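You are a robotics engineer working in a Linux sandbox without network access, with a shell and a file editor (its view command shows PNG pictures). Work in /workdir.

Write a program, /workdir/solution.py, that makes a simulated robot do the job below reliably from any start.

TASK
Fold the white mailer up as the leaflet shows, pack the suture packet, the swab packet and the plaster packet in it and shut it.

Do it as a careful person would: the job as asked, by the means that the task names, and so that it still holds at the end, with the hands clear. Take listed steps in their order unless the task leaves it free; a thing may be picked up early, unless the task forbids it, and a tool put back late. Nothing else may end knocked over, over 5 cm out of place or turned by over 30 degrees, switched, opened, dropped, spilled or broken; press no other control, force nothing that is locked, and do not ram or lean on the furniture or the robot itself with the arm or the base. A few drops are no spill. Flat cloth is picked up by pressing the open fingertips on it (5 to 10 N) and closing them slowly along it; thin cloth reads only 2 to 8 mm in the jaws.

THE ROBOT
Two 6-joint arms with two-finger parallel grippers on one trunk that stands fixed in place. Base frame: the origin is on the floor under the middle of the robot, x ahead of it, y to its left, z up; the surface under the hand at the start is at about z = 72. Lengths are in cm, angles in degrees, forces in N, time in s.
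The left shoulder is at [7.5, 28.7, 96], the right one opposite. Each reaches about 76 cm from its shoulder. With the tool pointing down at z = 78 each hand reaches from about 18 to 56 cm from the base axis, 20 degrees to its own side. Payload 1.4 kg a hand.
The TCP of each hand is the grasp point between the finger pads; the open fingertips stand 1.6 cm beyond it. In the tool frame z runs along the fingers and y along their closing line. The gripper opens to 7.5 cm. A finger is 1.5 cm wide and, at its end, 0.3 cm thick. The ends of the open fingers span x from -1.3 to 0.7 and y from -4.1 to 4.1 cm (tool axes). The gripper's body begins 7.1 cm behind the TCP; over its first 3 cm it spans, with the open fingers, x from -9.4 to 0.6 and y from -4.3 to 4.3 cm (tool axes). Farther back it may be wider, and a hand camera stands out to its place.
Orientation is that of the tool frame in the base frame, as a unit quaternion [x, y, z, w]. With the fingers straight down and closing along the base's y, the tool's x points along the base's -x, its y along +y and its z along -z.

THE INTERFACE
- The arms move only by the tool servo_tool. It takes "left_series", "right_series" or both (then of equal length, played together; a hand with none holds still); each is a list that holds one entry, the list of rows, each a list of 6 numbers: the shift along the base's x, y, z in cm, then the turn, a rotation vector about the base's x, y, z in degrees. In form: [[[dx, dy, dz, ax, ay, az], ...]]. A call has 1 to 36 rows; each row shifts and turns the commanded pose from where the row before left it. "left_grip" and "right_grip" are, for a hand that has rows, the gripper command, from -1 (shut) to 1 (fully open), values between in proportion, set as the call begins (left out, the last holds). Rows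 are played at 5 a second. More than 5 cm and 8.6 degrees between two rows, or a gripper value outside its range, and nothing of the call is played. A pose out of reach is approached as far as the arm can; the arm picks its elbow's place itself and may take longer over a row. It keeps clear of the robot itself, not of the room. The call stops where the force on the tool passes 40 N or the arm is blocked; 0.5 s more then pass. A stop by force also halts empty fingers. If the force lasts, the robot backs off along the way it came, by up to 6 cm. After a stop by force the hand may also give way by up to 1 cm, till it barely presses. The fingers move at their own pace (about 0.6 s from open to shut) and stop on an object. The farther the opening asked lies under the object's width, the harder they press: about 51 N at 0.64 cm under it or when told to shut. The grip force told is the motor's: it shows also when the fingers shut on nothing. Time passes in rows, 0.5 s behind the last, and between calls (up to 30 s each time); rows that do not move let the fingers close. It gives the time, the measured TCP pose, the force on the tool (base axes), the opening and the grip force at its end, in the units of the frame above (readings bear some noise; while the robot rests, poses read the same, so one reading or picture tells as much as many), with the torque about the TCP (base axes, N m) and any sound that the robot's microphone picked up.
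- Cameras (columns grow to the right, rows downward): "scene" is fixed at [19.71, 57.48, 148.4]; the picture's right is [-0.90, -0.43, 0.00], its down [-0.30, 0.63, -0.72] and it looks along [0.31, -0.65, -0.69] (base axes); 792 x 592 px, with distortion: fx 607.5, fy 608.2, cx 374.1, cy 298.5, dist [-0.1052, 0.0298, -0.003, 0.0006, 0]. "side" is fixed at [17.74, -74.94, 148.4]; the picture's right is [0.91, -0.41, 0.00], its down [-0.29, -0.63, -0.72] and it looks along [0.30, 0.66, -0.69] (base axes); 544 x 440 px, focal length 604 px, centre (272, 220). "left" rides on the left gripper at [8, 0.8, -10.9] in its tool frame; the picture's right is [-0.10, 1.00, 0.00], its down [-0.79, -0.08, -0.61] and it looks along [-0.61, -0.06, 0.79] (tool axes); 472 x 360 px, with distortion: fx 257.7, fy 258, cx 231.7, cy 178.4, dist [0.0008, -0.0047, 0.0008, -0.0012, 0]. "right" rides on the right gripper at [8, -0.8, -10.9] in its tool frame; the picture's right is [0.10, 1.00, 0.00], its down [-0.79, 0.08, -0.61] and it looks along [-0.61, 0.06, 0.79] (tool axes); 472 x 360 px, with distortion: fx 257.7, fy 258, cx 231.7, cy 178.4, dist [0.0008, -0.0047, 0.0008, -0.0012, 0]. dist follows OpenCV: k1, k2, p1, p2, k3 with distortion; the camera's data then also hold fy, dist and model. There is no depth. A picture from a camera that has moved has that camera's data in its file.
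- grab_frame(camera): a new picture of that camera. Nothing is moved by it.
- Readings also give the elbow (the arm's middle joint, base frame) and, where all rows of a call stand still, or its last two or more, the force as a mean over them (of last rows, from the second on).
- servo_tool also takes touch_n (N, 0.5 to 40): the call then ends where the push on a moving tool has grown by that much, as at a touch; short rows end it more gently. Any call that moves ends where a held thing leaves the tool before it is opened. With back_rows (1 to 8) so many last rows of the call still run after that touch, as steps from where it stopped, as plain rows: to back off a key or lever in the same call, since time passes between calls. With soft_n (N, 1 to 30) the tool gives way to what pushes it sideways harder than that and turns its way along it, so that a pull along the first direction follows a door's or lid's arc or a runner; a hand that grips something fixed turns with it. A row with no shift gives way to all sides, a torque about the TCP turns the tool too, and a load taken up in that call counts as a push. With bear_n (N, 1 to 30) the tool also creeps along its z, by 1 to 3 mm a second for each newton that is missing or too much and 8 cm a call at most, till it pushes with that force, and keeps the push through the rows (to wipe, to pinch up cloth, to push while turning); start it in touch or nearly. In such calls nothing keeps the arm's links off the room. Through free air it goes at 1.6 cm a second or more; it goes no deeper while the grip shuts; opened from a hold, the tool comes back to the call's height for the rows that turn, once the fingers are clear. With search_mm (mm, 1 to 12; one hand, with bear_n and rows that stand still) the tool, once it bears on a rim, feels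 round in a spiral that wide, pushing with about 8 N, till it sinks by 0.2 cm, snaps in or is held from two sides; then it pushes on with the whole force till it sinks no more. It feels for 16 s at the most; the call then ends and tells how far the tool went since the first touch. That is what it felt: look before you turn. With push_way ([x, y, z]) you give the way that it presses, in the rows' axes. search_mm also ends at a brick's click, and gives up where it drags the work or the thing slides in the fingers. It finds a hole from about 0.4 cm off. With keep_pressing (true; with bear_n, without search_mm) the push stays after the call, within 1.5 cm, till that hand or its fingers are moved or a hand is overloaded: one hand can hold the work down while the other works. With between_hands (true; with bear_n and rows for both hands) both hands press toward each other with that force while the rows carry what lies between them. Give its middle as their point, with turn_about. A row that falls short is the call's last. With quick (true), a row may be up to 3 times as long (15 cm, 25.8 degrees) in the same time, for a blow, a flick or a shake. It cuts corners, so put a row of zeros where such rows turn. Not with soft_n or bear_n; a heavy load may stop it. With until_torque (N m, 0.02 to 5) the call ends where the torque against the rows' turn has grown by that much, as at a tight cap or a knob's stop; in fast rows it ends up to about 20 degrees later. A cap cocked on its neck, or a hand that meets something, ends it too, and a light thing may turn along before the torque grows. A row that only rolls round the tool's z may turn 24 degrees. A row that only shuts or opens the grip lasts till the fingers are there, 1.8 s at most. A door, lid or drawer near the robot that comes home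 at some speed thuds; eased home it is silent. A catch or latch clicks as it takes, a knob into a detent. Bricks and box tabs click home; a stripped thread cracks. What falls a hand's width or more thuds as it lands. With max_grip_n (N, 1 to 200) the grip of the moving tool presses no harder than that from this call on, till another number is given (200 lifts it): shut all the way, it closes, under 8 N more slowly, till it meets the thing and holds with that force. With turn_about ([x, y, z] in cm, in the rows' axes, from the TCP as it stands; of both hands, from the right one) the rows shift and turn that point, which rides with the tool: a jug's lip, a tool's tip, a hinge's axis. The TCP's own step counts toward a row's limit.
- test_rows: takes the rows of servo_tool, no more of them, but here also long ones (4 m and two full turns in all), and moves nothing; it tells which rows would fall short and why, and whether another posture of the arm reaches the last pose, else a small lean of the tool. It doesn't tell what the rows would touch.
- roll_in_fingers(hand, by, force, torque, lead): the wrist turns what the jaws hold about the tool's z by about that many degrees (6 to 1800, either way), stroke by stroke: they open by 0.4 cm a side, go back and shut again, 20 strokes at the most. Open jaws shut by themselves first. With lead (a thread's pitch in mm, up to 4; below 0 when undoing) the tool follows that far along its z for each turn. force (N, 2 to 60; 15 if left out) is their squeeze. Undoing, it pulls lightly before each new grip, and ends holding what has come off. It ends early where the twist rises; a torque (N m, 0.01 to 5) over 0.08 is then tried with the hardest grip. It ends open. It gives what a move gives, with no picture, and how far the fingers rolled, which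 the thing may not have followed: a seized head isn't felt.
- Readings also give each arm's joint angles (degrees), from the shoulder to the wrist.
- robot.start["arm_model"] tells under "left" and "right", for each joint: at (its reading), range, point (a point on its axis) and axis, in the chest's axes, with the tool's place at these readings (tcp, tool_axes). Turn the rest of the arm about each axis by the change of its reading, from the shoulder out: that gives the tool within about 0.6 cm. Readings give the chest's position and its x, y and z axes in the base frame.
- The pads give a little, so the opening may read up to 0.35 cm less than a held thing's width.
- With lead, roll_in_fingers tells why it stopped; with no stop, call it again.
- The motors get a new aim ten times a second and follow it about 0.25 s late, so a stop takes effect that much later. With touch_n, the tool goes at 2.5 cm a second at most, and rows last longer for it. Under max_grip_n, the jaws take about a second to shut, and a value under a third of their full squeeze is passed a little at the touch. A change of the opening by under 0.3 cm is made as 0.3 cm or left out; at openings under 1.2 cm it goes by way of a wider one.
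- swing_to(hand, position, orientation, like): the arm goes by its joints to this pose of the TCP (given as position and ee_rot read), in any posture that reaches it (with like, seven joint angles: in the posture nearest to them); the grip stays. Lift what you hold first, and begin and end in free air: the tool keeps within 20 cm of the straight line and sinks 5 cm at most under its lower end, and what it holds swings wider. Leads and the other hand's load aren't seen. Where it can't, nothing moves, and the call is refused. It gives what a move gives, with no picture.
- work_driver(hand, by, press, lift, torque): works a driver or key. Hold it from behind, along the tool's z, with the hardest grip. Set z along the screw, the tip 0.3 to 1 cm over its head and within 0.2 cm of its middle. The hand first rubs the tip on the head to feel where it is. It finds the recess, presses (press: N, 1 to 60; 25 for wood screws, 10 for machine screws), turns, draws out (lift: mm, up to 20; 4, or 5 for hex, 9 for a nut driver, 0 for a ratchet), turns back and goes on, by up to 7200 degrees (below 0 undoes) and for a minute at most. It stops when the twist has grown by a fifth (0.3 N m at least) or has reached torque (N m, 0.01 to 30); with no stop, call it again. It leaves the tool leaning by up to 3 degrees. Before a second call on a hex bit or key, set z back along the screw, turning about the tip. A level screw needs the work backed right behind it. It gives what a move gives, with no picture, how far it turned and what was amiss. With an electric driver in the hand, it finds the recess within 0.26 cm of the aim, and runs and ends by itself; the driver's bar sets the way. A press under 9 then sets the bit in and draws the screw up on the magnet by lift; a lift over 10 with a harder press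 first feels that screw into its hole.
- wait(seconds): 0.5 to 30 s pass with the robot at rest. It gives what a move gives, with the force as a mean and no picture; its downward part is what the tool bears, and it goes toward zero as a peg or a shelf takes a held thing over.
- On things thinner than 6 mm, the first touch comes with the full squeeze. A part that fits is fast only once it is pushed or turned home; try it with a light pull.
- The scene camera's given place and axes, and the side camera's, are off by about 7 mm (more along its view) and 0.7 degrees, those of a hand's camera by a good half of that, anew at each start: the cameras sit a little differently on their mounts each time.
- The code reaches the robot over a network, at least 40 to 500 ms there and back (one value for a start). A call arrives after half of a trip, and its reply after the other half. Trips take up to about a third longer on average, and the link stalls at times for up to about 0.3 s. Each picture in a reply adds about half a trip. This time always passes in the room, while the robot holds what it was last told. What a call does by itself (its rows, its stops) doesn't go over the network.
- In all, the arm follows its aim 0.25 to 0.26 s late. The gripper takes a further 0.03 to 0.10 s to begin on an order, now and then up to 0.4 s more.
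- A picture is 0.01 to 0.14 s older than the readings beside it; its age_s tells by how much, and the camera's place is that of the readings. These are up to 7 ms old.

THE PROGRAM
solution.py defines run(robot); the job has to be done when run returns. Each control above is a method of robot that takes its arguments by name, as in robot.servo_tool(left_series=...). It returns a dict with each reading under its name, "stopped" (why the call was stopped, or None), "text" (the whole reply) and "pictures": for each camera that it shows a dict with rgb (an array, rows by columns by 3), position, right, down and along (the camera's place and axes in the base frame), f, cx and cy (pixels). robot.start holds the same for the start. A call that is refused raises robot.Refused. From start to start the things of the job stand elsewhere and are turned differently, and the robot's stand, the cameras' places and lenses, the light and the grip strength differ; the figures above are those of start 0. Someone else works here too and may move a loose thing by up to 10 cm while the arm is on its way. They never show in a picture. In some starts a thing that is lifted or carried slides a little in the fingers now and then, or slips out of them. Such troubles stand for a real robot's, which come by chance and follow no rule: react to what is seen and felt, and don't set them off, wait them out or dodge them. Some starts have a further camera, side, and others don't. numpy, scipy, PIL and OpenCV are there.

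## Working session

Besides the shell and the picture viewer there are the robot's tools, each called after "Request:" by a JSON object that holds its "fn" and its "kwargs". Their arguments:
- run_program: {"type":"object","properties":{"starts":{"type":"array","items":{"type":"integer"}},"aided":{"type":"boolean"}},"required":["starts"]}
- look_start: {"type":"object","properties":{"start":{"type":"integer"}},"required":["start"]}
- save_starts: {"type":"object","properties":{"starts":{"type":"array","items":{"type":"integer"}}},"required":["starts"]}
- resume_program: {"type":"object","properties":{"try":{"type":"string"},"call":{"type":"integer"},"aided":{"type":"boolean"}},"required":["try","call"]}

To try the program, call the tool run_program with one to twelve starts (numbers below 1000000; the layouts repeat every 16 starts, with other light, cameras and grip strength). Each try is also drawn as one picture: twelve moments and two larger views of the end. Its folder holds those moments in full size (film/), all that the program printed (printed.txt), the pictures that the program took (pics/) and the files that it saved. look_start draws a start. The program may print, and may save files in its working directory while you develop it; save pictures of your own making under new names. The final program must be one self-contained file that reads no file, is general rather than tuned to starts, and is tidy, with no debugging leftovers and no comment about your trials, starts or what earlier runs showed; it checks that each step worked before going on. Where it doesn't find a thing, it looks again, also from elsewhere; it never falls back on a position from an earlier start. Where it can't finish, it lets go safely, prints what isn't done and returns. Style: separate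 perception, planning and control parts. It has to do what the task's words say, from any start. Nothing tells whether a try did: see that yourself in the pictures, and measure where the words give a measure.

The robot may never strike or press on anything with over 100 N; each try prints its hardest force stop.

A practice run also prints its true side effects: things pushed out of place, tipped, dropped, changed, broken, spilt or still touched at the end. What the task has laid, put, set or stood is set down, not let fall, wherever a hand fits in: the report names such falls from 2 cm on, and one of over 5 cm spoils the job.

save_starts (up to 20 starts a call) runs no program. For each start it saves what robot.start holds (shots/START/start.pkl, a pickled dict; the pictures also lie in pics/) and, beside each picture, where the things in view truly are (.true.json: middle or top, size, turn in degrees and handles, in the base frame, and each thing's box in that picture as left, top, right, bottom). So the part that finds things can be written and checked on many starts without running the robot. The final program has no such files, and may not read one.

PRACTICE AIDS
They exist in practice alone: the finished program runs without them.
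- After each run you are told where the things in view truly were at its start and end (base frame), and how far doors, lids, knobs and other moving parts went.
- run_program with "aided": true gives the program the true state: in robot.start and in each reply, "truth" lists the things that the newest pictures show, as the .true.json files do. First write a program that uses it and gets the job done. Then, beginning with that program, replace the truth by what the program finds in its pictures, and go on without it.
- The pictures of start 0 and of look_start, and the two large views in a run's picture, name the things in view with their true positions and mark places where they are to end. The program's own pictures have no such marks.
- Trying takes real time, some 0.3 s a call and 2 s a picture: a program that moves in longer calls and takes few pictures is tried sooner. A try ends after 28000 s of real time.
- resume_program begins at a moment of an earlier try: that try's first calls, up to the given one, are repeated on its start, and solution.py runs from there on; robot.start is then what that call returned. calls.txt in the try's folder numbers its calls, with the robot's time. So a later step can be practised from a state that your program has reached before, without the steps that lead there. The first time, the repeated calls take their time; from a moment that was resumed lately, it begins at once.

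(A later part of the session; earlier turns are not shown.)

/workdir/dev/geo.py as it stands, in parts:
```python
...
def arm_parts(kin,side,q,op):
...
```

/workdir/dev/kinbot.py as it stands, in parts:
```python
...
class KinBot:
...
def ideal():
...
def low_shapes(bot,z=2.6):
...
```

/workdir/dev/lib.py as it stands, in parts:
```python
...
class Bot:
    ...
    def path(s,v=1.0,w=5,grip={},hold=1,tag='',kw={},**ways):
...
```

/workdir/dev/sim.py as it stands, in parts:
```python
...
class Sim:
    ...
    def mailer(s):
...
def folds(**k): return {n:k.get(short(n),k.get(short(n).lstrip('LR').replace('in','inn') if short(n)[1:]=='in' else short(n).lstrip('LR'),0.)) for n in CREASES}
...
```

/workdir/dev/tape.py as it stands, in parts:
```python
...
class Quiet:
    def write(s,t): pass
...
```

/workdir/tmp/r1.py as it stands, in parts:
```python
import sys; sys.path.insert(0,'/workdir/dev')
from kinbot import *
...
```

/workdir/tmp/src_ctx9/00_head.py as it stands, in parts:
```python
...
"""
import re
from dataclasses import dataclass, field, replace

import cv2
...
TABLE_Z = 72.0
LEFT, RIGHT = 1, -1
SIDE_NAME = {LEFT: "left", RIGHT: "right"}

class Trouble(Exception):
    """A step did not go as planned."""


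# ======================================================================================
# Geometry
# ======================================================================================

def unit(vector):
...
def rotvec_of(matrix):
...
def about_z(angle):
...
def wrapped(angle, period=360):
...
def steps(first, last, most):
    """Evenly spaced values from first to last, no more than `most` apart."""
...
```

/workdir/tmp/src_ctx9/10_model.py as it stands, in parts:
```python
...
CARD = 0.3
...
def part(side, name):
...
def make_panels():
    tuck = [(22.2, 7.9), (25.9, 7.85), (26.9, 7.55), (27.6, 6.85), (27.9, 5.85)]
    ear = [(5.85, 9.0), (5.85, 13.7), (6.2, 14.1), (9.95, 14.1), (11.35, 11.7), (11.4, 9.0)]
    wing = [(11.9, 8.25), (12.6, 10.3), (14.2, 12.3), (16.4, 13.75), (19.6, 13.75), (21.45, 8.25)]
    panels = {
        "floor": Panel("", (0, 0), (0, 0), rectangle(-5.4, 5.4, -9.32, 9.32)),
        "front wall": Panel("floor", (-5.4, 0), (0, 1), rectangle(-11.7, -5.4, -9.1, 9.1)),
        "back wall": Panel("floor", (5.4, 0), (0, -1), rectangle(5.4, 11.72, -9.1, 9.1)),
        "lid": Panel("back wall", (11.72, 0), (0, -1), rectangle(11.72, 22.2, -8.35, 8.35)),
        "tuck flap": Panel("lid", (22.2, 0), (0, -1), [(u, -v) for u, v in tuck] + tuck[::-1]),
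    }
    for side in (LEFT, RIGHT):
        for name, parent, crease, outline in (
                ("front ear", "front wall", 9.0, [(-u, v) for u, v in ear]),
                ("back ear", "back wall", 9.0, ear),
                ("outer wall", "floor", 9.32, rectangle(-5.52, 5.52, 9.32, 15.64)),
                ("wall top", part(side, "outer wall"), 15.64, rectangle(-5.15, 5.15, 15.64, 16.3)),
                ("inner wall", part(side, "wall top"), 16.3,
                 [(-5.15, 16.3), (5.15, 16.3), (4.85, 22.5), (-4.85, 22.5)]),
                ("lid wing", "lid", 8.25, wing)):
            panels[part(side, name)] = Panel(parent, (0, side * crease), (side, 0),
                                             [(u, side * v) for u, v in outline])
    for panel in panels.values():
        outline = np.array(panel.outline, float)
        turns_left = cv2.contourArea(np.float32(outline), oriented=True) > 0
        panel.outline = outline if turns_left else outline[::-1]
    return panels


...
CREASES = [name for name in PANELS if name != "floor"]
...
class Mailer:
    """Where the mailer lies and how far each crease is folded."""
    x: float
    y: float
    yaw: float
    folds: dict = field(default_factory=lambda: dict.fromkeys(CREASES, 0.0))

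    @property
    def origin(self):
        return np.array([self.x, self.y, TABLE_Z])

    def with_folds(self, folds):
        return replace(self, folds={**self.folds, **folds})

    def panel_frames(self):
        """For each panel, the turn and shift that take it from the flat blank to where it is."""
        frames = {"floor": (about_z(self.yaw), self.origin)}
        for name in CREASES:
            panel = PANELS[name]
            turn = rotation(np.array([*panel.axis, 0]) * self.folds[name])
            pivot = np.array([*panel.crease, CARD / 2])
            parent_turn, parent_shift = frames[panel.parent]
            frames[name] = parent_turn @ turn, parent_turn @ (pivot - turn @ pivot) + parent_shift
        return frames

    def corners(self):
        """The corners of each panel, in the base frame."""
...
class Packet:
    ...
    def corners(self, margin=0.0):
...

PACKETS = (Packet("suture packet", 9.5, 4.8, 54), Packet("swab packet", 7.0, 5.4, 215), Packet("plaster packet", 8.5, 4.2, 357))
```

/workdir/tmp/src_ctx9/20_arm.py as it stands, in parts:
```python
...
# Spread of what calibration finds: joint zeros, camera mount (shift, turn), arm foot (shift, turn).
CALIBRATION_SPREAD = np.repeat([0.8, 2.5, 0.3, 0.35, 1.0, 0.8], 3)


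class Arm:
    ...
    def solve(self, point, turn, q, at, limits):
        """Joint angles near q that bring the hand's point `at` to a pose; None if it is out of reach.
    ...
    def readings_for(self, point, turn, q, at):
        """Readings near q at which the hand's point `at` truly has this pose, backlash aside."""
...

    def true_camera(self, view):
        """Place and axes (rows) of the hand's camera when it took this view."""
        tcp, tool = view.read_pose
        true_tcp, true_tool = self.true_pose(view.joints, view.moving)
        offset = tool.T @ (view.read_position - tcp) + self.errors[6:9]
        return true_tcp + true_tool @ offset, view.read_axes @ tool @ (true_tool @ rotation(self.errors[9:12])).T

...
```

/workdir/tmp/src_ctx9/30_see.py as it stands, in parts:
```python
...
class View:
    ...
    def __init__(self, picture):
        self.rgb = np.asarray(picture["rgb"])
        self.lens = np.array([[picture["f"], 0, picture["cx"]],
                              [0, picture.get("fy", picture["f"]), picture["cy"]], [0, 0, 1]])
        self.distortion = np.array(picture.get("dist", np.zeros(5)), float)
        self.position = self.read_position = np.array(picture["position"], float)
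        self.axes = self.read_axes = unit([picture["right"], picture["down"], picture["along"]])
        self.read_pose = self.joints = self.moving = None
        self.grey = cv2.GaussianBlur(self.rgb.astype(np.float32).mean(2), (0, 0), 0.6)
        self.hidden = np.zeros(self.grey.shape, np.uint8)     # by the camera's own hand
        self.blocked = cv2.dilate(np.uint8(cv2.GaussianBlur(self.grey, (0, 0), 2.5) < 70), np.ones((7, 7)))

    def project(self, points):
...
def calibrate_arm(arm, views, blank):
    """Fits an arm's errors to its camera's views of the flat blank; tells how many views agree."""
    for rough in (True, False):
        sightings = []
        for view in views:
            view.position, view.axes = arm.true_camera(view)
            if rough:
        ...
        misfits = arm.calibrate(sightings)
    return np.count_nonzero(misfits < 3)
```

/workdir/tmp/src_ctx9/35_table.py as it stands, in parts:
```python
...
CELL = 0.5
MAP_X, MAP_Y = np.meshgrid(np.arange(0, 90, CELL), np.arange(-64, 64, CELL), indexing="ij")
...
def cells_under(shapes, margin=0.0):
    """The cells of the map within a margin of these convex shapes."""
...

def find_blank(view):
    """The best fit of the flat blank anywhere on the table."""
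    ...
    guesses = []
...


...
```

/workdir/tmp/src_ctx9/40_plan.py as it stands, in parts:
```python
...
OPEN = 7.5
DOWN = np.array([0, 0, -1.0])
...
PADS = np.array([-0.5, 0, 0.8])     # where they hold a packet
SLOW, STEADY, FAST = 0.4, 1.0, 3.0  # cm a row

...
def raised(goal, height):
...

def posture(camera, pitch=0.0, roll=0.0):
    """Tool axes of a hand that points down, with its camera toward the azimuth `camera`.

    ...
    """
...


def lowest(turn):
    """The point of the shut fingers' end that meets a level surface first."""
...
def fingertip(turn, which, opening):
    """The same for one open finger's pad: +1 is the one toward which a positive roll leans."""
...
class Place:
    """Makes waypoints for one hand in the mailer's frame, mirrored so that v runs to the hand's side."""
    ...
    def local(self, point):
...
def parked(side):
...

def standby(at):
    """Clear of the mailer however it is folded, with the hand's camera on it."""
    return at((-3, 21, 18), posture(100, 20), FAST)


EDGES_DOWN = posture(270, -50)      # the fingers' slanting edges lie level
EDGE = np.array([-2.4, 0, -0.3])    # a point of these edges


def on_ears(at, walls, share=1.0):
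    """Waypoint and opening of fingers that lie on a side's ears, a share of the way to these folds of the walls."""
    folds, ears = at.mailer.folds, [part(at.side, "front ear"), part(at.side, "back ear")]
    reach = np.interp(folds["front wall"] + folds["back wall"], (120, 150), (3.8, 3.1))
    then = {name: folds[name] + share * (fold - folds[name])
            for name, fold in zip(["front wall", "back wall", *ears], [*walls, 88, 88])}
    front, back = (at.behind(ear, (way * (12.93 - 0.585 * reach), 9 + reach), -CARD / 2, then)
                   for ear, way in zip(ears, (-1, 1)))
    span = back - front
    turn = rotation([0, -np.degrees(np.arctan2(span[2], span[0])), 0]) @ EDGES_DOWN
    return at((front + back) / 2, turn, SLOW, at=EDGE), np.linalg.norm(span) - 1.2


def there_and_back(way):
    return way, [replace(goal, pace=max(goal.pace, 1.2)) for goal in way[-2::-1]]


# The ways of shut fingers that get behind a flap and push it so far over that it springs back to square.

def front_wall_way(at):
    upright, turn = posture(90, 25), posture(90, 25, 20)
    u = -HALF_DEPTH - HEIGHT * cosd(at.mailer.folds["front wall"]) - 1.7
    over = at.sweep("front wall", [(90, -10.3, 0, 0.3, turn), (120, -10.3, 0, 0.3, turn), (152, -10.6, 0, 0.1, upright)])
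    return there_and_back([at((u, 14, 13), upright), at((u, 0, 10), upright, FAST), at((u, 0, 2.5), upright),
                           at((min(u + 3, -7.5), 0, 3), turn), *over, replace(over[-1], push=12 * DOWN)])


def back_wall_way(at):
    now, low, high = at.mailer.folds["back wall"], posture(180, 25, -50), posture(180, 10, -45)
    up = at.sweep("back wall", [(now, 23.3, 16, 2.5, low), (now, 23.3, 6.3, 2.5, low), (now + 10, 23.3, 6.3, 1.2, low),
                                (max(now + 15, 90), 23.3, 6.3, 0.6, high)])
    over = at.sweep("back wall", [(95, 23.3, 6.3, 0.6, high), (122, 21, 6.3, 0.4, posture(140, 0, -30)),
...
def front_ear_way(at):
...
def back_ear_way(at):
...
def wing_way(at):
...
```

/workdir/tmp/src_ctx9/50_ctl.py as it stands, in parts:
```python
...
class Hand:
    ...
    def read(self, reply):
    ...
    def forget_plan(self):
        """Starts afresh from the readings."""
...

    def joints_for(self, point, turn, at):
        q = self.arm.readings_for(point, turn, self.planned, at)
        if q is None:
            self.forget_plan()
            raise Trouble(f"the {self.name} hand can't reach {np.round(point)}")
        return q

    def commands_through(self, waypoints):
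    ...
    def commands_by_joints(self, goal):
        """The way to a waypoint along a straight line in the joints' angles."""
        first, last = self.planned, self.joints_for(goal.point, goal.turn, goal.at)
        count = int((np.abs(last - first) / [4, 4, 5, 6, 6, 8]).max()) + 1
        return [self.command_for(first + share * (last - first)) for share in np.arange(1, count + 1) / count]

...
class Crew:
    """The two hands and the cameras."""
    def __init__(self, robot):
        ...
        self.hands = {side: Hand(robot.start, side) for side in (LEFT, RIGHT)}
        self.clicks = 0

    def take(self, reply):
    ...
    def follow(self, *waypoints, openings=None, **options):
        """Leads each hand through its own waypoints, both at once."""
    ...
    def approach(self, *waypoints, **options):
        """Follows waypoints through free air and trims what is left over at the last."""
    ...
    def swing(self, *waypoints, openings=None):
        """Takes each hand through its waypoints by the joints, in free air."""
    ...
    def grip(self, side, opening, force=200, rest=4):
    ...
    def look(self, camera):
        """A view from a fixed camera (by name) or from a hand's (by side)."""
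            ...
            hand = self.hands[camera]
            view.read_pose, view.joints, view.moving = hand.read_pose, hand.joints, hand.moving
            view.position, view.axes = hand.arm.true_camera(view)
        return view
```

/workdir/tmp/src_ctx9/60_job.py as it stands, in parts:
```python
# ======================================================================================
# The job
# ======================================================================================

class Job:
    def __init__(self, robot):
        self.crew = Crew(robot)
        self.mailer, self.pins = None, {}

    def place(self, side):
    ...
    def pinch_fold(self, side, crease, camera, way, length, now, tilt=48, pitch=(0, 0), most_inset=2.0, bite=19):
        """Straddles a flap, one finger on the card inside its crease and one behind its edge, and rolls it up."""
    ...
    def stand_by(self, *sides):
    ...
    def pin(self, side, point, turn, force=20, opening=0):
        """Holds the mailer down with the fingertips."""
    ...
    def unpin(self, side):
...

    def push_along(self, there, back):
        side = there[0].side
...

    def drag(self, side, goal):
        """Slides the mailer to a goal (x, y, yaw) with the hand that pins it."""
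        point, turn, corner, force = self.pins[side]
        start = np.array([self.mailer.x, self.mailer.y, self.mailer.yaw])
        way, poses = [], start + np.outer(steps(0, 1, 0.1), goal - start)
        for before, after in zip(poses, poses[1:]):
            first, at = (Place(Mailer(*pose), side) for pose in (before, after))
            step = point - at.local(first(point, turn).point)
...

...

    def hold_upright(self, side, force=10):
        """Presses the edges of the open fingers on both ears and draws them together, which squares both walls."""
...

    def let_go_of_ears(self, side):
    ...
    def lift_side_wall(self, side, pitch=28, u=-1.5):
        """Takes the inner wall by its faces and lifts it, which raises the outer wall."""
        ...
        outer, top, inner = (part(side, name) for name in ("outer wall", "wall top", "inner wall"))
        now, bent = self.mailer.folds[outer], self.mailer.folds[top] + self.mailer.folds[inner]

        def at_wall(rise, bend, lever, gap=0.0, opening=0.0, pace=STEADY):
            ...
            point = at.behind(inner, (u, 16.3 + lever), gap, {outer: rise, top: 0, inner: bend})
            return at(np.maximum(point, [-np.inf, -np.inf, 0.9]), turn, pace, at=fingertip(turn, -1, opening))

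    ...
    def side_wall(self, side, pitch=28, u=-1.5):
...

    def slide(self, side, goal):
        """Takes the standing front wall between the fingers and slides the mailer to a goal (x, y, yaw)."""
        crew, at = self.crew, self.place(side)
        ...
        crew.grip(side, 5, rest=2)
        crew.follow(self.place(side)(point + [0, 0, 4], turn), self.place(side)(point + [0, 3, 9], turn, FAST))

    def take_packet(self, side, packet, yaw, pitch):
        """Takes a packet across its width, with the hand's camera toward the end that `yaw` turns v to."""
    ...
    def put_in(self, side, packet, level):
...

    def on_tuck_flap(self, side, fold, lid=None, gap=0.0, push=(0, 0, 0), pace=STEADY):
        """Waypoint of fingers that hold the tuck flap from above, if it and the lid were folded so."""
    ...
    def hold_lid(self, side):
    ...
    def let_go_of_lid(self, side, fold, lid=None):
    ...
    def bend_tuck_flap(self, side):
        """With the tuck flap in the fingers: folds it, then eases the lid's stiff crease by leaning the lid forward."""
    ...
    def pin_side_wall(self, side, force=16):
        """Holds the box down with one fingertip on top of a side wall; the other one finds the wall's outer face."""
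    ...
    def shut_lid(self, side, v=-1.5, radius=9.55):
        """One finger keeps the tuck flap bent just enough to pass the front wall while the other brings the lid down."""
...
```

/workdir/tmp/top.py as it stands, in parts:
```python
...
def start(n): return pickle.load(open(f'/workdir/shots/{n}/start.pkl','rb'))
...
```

```bash
cd /workdir; cat > tmp/r2.py <<'E'
import sys; sys.path.insert(0,'/workdir/dev')
from kinbot import *
ideal(); XS=float(sys.argv[1]); bot=KinBot(check=len(sys.argv)>2); job=Job(bot); crew=job.crew; P=job.place
job.mailer=Mailer(XS,0,0)
def sh(n): return n.replace('right ','R').replace('left ','L').replace(' wall','').replace('wall ','').replace('front ear','fe').replace('back ear','be').replace('lid wing','wing').replace(' flap','').replace('outer','out').replace('inner','in')
def do(label,fn,**f):
    bot.label=label
    try: fn()
    except Trouble as e: print(label,'TROUBLE',e)
    job.mailer=job.mailer.with_folds({n:f[sh(n)] for n in CREASES if sh(n) in f})
SP=(0,18,.3),posture(90,38),22,7.5; FP=(-1,3.6,.3),posture(90,30,8),15
S={1:'L',-1:'R'}; job.survey=lambda *a:job.mailer.folds.update({'front wall':88,'back wall':88})
crew.swing(parked(1),parked(-1)); job.stand_by(1,-1)
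for s in(1,-1): do('inner',lambda:(job.pinch_fold(s,(0,16.3),180,1,6.2,0,48,(5,10),most_inset=.6,bite=12),job.stand_by(s)),**{S[s]+'in':22})
do('front0',lambda:(job.pinch_fold(1,(-5.4,5.5),90,-1,6.3,0,48,(0,20)),job.stand_by(1)),front=23)
do('front1',lambda:(job.pinch_fold(1,(-5.4,5.5),90,-1,6.3,23,48,(0,20)),job.stand_by(1)),front=60)
do('pin',lambda:job.pin(-1,*SP))
do('frontway',lambda:job.push_along(*front_wall_way(P(1))),front=80)
do('back0',lambda:(job.pinch_fold(1,(5.4,10.8),90,1,6.0,0,42),job.stand_by(1)),back=15)
do('backway',lambda:job.push_along(*back_wall_way(P(1))),back=78)
do('unpin',lambda:job.unpin(-1))
do('slide',lambda:(job.slide(1,np.array([max(41,XS),0,0.])),job.stand_by(1,-1)))
for s in(1,-1):
    do('pin',lambda:job.pin(-s,*SP)); do('fe',lambda:job.push_along(*front_ear_way(P(s))),**{S[s]+'fe':78}); do('be',lambda:job.push_along(*back_ear_way(P(s))),**{S[s]+'be':78}); do('unpin',lambda:job.unpin(-s))
do('upright',lambda:job.hold_upright(1))
do('lift',lambda:(job.lift_side_wall(-1),job.stand_by(-1)),Rout=35); do('side',lambda:job.side_wall(-1),Rout=90,Rtop=90,Rin=90)
do('letgo',lambda:job.let_go_of_ears(1)); do('fpin',lambda:job.pin(-1,*FP))
do('lift',lambda:(job.lift_side_wall(1),job.stand_by(1)),Lout=35); do('side',lambda:job.side_wall(1),Lout=90,Ltop=90,Lin=90); do('unpin',lambda:job.unpin(-1))
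for s in(1,-1): do('put',lambda:(job.put_in(s,PACKETS[0],0),job.stand_by(s)))
for s in(1,-1):
    do('hold',lambda:job.hold_lid(-s)); do('wing',lambda:job.push_along(*wing_way(P(s))),**{S[s]+'wing':94})
    if s>0: do('golid',lambda:job.let_go_of_lid(-1,0))
do('pinside',lambda:job.pin_side_wall(-1)); do('tuck',lambda:job.bend_tuck_flap(1),tuck=54,lid=15); do('shut',lambda:job.shut_lid(1))
print('time',bot.t,bot.n,{k:v for k,v in bot.guard.items() if v<2.5})
far={}
for n,l,q,g in bot.trace:
    for h in q: far[l]=max(far.get(l,0),max((v[:,0]-.36*(v[:,2]-72)).max() for v in geo.arm_parts(geo.KIN[h],h,q[h],g[h]).values()))
print('easel',{k:round(v) for k,v in far.items() if v>58})
ext={}
for l,p in low_shapes(bot): ext.setdefault(l,[]).append(p)
for l,p in ext.items(): p=np.vstack(p); print(l,'x',p[:,0].min().round(),p[:,0].max().round(),'|y|',np.abs(p[:,1]).max().round(),end='; ')
E
time python3 tmp/r2.py 36 g; echo; python3 tmp/r2.py 42
```

```text
time 748.5999999999996 255 {('side', 'fb2', 'fa2'): np.float64(2.3), ('side', 'fb3', 'fa3'): np.float64(2.2), ('side', 'fb2', 'fb2'): np.float64(1.3), ('side', 'fb3', 'fa2'): np.float64(2.1), ('side', 'fb2', 'fa3'): np.float64(1.4)}
easel {'backway': 62}
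inner x 34.0 41.0 |y| 24.0; front0 x 23.0 41.0 |y| 9.0; front1 x 23.0 41.0 |y| 9.0; pin x 31.0 46.0 |y| 20.0; frontway x 25.0 41.0 |y| 20.0; back0 x 31.0 49.0 |y| 20.0; backway x 31.0 60.0 |y| 20.0; unpin x 31.0 46.0 |y| 20.0; fe x 32.0 46.0 |y| 20.0; be x 36.0 51.0 |y| 20.0; lift x 36.0 41.0 |y| 29.0; side x 38.0 41.0 |y| 13.0; fpin x 39.0 41.0 |y| 5.0; put x 37.0 46.0 |y| 2.0; 
time 748.7999999999995 255 {}
easel {'backway': 68}
inner x 40.0 47.0 |y| 24.0; front0 x 29.0 43.0 |y| 8.0; front1 x 29.0 43.0 |y| 8.0; pin x 37.0 47.0 |y| 20.0; frontway x 31.0 47.0 |y| 20.0; back0 x 37.0 55.0 |y| 20.0; backway x 37.0 66.0 |y| 20.0; unpin x 37.0 47.0 |y| 20.0; fe x 33.0 47.0 |y| 20.0; be x 37.0 52.0 |y| 20.0; lift x 37.0 42.0 |y| 29.0; side x 39.0 42.0 |y| 13.0; fpin x 40.0 42.0 |y| 5.0; put x 38.0 47.0 |y| 2.0; 
real	1m3.888s
user	0m59.720s
sys	0m0.254s
```

```bash
cd /workdir; python3 - <<'E'
import re
def sub(path,old,new,count=1):
    s=open(path).read(); assert old in s,(path,old); open(path,'w').write(s.replace(old,new,count))
# ---- head
sub('src/00_head.py','import re\n','import re\nfrom contextlib import contextmanager\n')
sub('src/00_head.py','LEFT, RIGHT = 1, -1\n','SIDES = LEFT, RIGHT = 1, -1\n')
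sub('src/00_head.py','''    """A step did not go as planned."""
''','''    """A step did not go as planned."""


class GiveUp(Exception):
    """A step has failed too often."""
''')
# ---- model
sub('src/10_model.py','''    def with_folds(self, folds):''','''    @property
    def pose(self):
        return np.array([self.x, self.y, self.yaw])

    def moved_to(self, x, y, yaw):
        return replace(self, x=x, y=y, yaw=yaw)

    def bend(self, side):
        """How far a side's inner wall is turned against its outer wall."""
        return self.folds[part(side, "wall top")] + self.folds[part(side, "inner wall")]

    def with_folds(self, folds):''')
sub('src/10_model.py','''PACKETS = (Packet("suture packet", 9.5, 4.8, 54), Packet("swab packet", 7.0, 5.4, 215), Packet("plaster packet", 8.5, 4.2, 357))''',
'''PACKETS = (Packet("suture packet", 9.5, 4.8, 54), Packet("swab packet", 7.0, 5.4, 215),
           Packet("plaster packet", 8.5, 4.2, 357))''')
# ---- arm
sub('src/20_arm.py','''CALIBRATION_SPREAD = np.repeat([0.8, 2.5, 0.3, 0.35, 1.0, 0.8], 3)
''','''CALIBRATION_SPREAD = np.repeat([0.8, 2.5, 0.3, 0.35, 1.2, 0.8], 3)
# Sections of a finger, from its end up: z, least and greatest x, and thickness, in the tool frame.
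FINGER = ((1.6, -0.85, 0.25, 0.24), (0, -2.2, 0.3, 0.6), (-2.7, -4.5, 0.45, 1.5), (-5.2, -9.2, 0.6, 2.35),
          (-7.1, -9.4, 0.6, 2.35))


def hand_shapes(opening):
    """Convex pieces of the fingers and the gripper's body, in the tool frame."""
    pieces = [[(x, way * (opening / 2 + y), z) for z, *xs, thickness in pair for x in xs for y in (0, thickness)]
              for way in (1, -1) for pair in zip(FINGER, FINGER[1:])]
    return np.array([*pieces, [(x, y, z) for x in (-9.4, 0.6) for y in (-4.3, 4.3) for z in (-7.1, -10)]])
''')
# ---- see
sub('src/30_see.py','''        self.hidden = np.zeros(self.grey.shape, np.uint8)     # by the camera's own hand
        self.blocked = cv2.dilate(np.uint8(cv2.GaussianBlur(self.grey, (0, 0), 2.5) < 70), np.ones((7, 7)))
''','''        dark = cv2.GaussianBlur(self.grey, (0, 0), 2.5) < 0.3 * np.percentile(self.grey, 97)
        self.blocked = cv2.dilate(np.uint8(dark), np.ones((7, 7)))      # where the robot is in the way
        self.hidden = np.zeros_like(self.blocked)                       # ... for certain

    def hide(self, shapes):
        """Marks the pixels behind these convex shapes."""
        for pixels in self.project(shapes):
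            cv2.fillConvexPoly(self.hidden, cv2.convexHull(np.int32(pixels)), 1)
        self.hidden = cv2.dilate(self.hidden, np.ones((13, 13)))
        self.blocked |= self.hidden
''')
# ---- ctl
sub('src/50_ctl.py','''            view.read_pose, view.joints, view.moving = hand.read_pose, hand.joints, hand.moving
''','''            view.read_pose, view.joints, view.moving = hand.read_pose, hand.joints, hand.moving
            view.hide(hand_shapes(hand.opening) @ hand.read_pose[1].T + hand.read_pose[0])
''')
sub('src/50_ctl.py','''        self.clicks = 0
''','''        self.fixed_cameras = [name for name in ("scene", "side") if name in robot.start["pictures"]]
        self.clicks = 0
''')
E
grep -n "moving" dev/cal_fit.py | head -3; ls runs/020_start0 runs/019_start3; cat dev/ck.py
```

```text
runs/019_start3:
calls.txt
film
film.png
pics
printed.txt
solution.py
tape.pkl

runs/020_start0:
calls.txt
film
film.png
pics
printed.txt
solution.py
tape.pkl
"""checkpoints: pickles whose classes are looked up by name in a given namespace"""
import pickle,types
def dump(obj,f,ns,spy=None):
    class P(pickle.Pickler):
        def persistent_id(s,o):
            if spy is not None and o is spy: return 'spy'
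            if isinstance(o,(type,types.FunctionType)) and ns.get(o.__name__) is o and o.__module__==ns.get('__name__'): return o.__name__
    P(f,4).dump(obj); f.flush()
def load(f,ns,spy=None):
    class U(pickle.Unpickler):
        def persistent_load(s,n): return spy if n=='spy' else ns[n]
    return U(f).load()
def load_all(path,ns):
    out=[]
    with open(path,'rb') as f:
        while True:
            try: out.append(load(f,ns))
            except EOFError: return out
```

```bash
cd /workdir; python3 - <<'E'
def sub(path,old,new,count=1):
    s=open(path).read(); assert old in s,(path,old); open(path,'w').write(s.replace(old,new,count))
sub('src/20_arm.py','''    def true_camera(self, view):''','''    def reaches(self, point, turn, at):
        """Whether the hand's point `at` gets to this pose with some reach to spare."""
        point = point + 1.2 * unit(point - self.points[1])
        q = self.solve(point, turn, self.home, at, self.limits + [[4], [-4]])
        return q is not None and np.linalg.norm(rotvec_of(turn @ self.pose(q)[1].T)) < 1

    def true_camera(self, view):''')
sub('src/50_ctl.py','''        q = self.arm.readings_for(point, turn, self.planned, at)
        if q is None:
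            self.forget_plan()
            raise Trouble(f"the {self.name} hand can't reach {np.round(point)}")
        return q
''','''        for near in seeds or [self.planned]:
            q = self.arm.readings_for(point, turn, near, at)
            if q is not None:
                return q
        self.forget_plan()
        raise Trouble(f"the {self.name} hand can't reach {np.round(point)}")
''')
sub('src/50_ctl.py','def joints_for(self, point, turn, at):','def joints_for(self, point, turn, at, *seeds):')
sub('src/50_ctl.py','self.joints_for(goal.point, goal.turn, goal.at)\n','self.joints_for(goal.point, goal.turn, goal.at, self.planned, self.arm.home)\n')
sub('src/50_ctl.py','''        self.clicks = 0
''','''        self.fixed_poses = {}       # of these cameras, as measured
        self.clicks = 0
''')
sub('src/50_ctl.py','''            view.position, view.axes = hand.arm.true_camera(view)
''','''            view.position, view.axes = hand.arm.true_camera(view)
        elif camera in self.fixed_poses:
            view.position, view.axes = self.fixed_poses[camera]
''')
sub('src/30_see.py','''    return np.count_nonzero(misfits < 3)
''','''    return np.count_nonzero(misfits < 3)


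def calibrate_arms(arms, views, blank):
    """Calibrates both arms, whose feet also tell where the blank lies. Gives the blank, or None if views disagree."""
    for arm, own in zip(arms, views):
        arm.errors = np.zeros_like(arm.errors)
        calibrate_arm(arm, own, blank)
    shift = np.mean([arm.errors[12:14] for arm in arms], 0)
    blank = blank.moved_to(*blank.pose - [*shift, 0])
    for arm in arms:
        arm.errors[12:14] -= shift
    return blank if min(calibrate_arm(arm, own, blank) for arm, own in zip(arms, views)) >= 5 else None
''')
sub('src/35_table.py','''def find_blank(view):''','''def cell_at(x, y):
    return int(round((x - MAP_X[0, 0]) / CELL)), int(round((y - MAP_Y[0, 0]) / CELL))


def find_blank(view):''')
sub('src/35_table.py','''def cell_at(x, y):
    return int(round((x - MAP_X[0, 0]) / CELL)), int(round((y - MAP_Y[0, 0]) / CELL))


''','')
sub('src/40_plan.py','''def posture(camera''','''def backed(goal, distance):
    """The waypoint moved back along the fingers."""
    return replace(goal, point=goal.point - distance * goal.turn[:, 2])


def posture(camera''')
sub('src/40_plan.py','''def standby(at):
    """Clear of the mailer however it is folded, with the hand's camera on it."""
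    return at((-3, 21, 18), posture(100, 20), FAST)
''','''def standby(at):
    """Clear of the mailer however it is folded, with the hand's camera on it."""
    if at.mailer.folds[part(at.side, "outer wall")] > 70:
        return at((0, 23, 21), posture(100, 33), FAST)
    return at((-3, 21, 18), posture(100, 20), FAST)


def table_looks(side):
    """Poses from which a hand's camera sees its half of the table."""
    at = Place(Mailer(0, 0, 0), side)
    return [at((40, 39, 22), posture(185)), at((29, 22, 24), posture(200, -8)), parked(side)]


def calibration_looks(blank, side):
    """Poses over the blank that differ in all joints."""
    x, y, _ = blank.origin + about_z(blank.yaw) @ MIDDLE - MIDDLE
    at = Place(Mailer(np.clip(x, 37, 43), np.clip(y, -10, 10), 0), side)
    return [at((0, 14, 10), posture(180, 10)), at((0, 12, 10), posture(180, 10, 35)),
            at((-6, 8, 10), posture(90, 25, -30)), at((-4, 8, 10), posture(150, 25, -25)),
            at((10, 13, 11), posture(180, 10, -50)), at((6, 10, 10), posture(90, 30, 35)), at((0, 16, 10), posture(90, 35))]


def route(mailer, goal):
    """The mailer's poses as it is slid to a goal (x, y, yaw): its middle goes straight, and a big turn comes last."""
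    turn = wrapped(goal[2] - mailer.yaw)
    first, last = (np.r_[pose[:2], 0] + about_z(pose[2]) @ MIDDLE for pose in (mailer.pose, goal))
    early = np.clip(turn, -25, 25)
    keys = [(first + share * (last - first), share * early) for share in steps(0, 1, 0.1)]
    keys += [(last, turned) for turned in steps(early, turn, 8)[1:]]
    return [mailer.moved_to(*(middle - about_z(mailer.yaw + turned) @ MIDDLE)[:2], mailer.yaw + turned)
            for middle, turned in keys]


def needed_room(mailer, goal):
    """The cells that the mailer passes on its way to the work place, and those that the work there takes."""
    work = np.array([(goal[0] + u, goal[1] + side * v) for u, v in ((-13, 29), (9, 29), (29, 19)) for side in SIDES])
    return cells_under([work, *(panel for passing in route(mailer, goal) for panel in passing.corners())], 1.5)


def packet_grasp(arm, side, packet):
    """The waypoint at which a hand takes a packet across its width, and its pitch; None if it is out of reach."""
    yaws = wrapped(packet.yaw - 60 * side, 180) + 60 * side + np.array([0, 180 * side])
    for pitch, roll in ((13, 0), (25, 0), (0, 0), (13, 8), (13, -8), (25, 8), (25, -8)):
        for yaw in yaws:
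            goal = Place(Mailer(packet.x, packet.y, yaw), side)((0, 0.5, packet.level + 1.2), posture(90, pitch, roll), at=PADS)
            if all(arm.reaches(pose.point, pose.turn, PADS) for pose in (goal, raised(goal, 5), backed(goal, 9))):
                return goal, pitch
    return None


def packet_spot(arm, side, packet, taken, bare):
    """The packet laid lengthwise ahead on the nearest spot that is free and in a hand's easy reach."""
    size = 2 * np.int32((np.array([packet.length + 1, OPEN + 2]) / CELL) // 2) + 1
    clear, plain = (cv2.blur(np.float32(cells), tuple(size[::-1])) for cells in (~taken, bare))
    reach = np.hypot(MAP_X - arm.points[0, 0], MAP_Y - arm.points[0, 1])
    cost = np.hypot(MAP_X - packet.x, MAP_Y - packet.y) + 3 * np.maximum(np.abs(MAP_Y) - 35, 0) + 300 * (1 - plain)
    cost[(clear < 0.999) | (reach > 47) | (reach < 26) | (side * MAP_Y < 0)] = np.inf
    if not np.isfinite(cost.min()):
        raise Trouble(f"there is no free spot for the {packet.name}")
    return replace(packet, x=MAP_X.flat[cost.argmin()], y=MAP_Y.flat[cost.argmin()], yaw=0.0)
''')
sub('src/40_plan.py','SLOW, STEADY, FAST','MIDDLE = np.array([5, 0, CARD])     # of the flat blank\nSLOW, STEADY, FAST')
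s=open('src/60_job.py').read()
a=s.index('    def drag(self'); b=s.index('    def hold_upright')
s=s[:a]+'''    def drag(self, side, poses):
        """Presses the fingertips on the middle of the flat blank and slides it through these poses."""
        turn = posture(145 + side * (poses[-1].yaw - poses[0].yaw) / 2)
        self.pin(side, MIDDLE, turn, 10, OPEN)
        way = [Place(pose, side)(MIDDLE, turn, 0.8, at=lowest(turn)) for pose in poses]
        for before, goal in zip(way, way[1:]):
            step = goal.point - before.point
            goal.push = 9 * DOWN + 3 * step / (np.linalg.norm(step) + 0.05)
        self.mailer = poses[-1].moved_to(poses[-1].x, poses[-1].y, wrapped(poses[-1].yaw))
        self.crew.follow(*way[1:], replace(way[-1], push=3 * DOWN))
        self.unpin(side)

    def look_from(self, *poses):
        """The views of the hands' cameras from these poses."""
        views = []
        for goal in poses:
            self.crew.swing(goal, openings={goal.side: OPEN})
            views.append(self.crew.look(goal.side))
        return views

'''+s[b:]
a=s.index('    def take_packet'); b=s.index('    def on_tuck_flap')
s=s[:a]+'''    def check_hold(self, side, packet):
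        if abs(self.crew.hands[side].opening - packet.width) > 0.8:
            raise Trouble(f"the {packet.name} is not in the fingers")

    def take_packet(self, packet, grasp):
        crew = self.crew
        crew.approach(replace(backed(grasp, 3), pace=2))
        crew.follow(grasp)
        crew.grip(grasp.side, 0, 10)
        self.check_hold(grasp.side, packet)
        crew.follow(raised(grasp, 4))
        self.check_hold(grasp.side, packet)

    def set_down(self, packet, goal):
        crew = self.crew
        crew.approach(replace(raised(goal, 4), pace=2))
        self.check_hold(goal.side, packet)
        crew.follow(goal)
        crew.grip(goal.side, OPEN, 10, rest=2)
        crew.follow(raised(goal, 3), replace(backed(goal, 9), pace=2))

    def rake(self, side, packet):
        """Draws a packet that is too far off toward the hand's shoulder."""
        x, y, _ = [packet.x, packet.y, 0] - self.crew.hands[side].arm.points[0]
        at, turn = Place(Mailer(packet.x, packet.y, np.degrees(np.arctan2(y, x))), side), posture(180, 44)
        far = max(at.local(corner)[0] for corner in packet.corners())
        behind, near = at((far + 2, 0, 0.8), turn), at((far - 9, 0, 0.8), turn)
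        self.crew.swing(backed(raised(behind, 4), 8), raised(behind, 4), openings={side: 3})
        self.crew.follow(behind, near, raised(near, 8))
        x, y, _ = at((-9, 0, 0), turn).point
        return replace(packet, x=x, y=y)

    def put_in(self, side, packet, pitch):
        """Lays the packet that a hand holds into the box, at its level; gives the view of it from above."""
        crew, at, turn = self.crew, self.place(side), posture(90, pitch, 14)
        above = at((-1, 0.5, 11), turn, 2, at=PADS)
        crew.swing(at((-3, 27, 11), turn, at=PADS))
        self.check_hold(side, packet)
        crew.approach(above)
        self.check_hold(side, packet)
        crew.follow(at((1.2, 0.5, 1.9 + packet.level), turn, at=PADS))
        crew.grip(side, packet.width + 0.8, 10, rest=2)
        crew.follow(replace(above, pace=STEADY))

'''+s[b:]
s=s.replace('''# The job
# ======================================================================================

class Job:
    def __init__(self, robot):
        self.crew = Crew(robot)
        self.mailer, self.pins = None, {}
''','''# Control: the moves of the hands on the mailer and the packets
# ======================================================================================

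class Moves:
    def __init__(self, robot):
        self.crew = Crew(robot)
        self.mailer, self.pins = None, {}
''')
s=s.replace("[-np.inf, -np.inf, 0.9]), turn, pace, at=fingertip(turn, -1","[-np.inf, -np.inf, 0.7]), turn, pace, at=fingertip(turn, -1")
s=s.replace("self.mailer.folds[top] + self.mailer.folds[inner]","self.mailer.bend(side)")
s=s.replace('''        start = np.array([self.mailer.x, self.mailer.y, self.mailer.yaw])
        crew.follow(*(Place(Mailer(*start + share * (goal - start)), side)(point, turn) for share in steps(0, 1, 0.2)))
        self.mailer = replace(self.mailer, x=goal[0], y=goal[1], yaw=goal[2])
''','''        self.mailer = poses[-1]
        crew.follow(*(Place(pose, side)(point, turn) for pose in poses[::2]), self.place(side)(point, turn))
''').replace('''    def slide(self, side, goal):
        """Takes the standing front wall between the fingers and slides the mailer to a goal (x, y, yaw)."""''','''    def slide(self, side, poses):
        """Takes the standing front wall between the fingers and slides the mailer through these poses."""''')
s=s.replace('''self.place(side)(point + [0, 3, 9], turn, FAST))
''','''self.place(side)(point + [0, 3, 9], turn, FAST))
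        self.stand_by(side)
''')
s=s.replace('''    def push_along(self''','''    @contextmanager
    def pinned(self, side, *how):
        self.pin(side, *how)
        yield
        self.unpin(side)

    def push_along(self''')
open('src/60_moves.py','w').write(s)
E
rm src/60_job.py; grep -n "def \|survey" src/60_moves.py
```

```text
6:    def __init__(self, robot):
10:    def place(self, side):
13:    def pinch_fold(self, side, crease, camera, way, length, now, tilt=48, pitch=(0, 0), most_inset=2.0, bite=19):
20:        def pressing(share, opening, force=24, pace=STEADY, dip=0):
44:    def stand_by(self, *sides):
47:    def pin(self, side, point, turn, force=20, opening=0):
56:    def unpin(self, side):
64:    def pinned(self, side, *how):
69:    def push_along(self, there, back):
76:    def drag(self, side, poses):
88:    def look_from(self, *poses):
96:    def hold_upright(self, side, force=10):
109:                self.survey(side)
116:    def let_go_of_ears(self, side):
123:    def lift_side_wall(self, side, pitch=28, u=-1.5):
129:        def at_wall(rise, bend, lever, gap=0.0, opening=0.0, pace=STEADY):
148:    def side_wall(self, side, pitch=28, u=-1.5):
153:        def pushing(rise, bend, lever, gap, lean, opening=0):
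158:        def astride(v, z, force=0):
188:    def slide(self, side, poses):
202:    def check_hold(self, side, packet):
206:    def take_packet(self, packet, grasp):
215:    def set_down(self, packet, goal):
223:    def rake(self, side, packet):
234:    def put_in(self, side, packet, pitch):
246:    def on_tuck_flap(self, side, fold, lid=None, gap=0.0, push=(0, 0, 0), pace=STEADY):
253:    def hold_lid(self, side):
263:    def let_go_of_lid(self, side, fold, lid=None):
271:    def bend_tuck_flap(self, side):
280:    def pin_side_wall(self, side, force=16):
288:    def let_go_of_side_wall(self, side):
296:    def shut_lid(self, side, v=-1.5, radius=9.55):
303:        def polar(which):
307:        def pressing(lid, lean, opening, gap=0.0, force=3):
```

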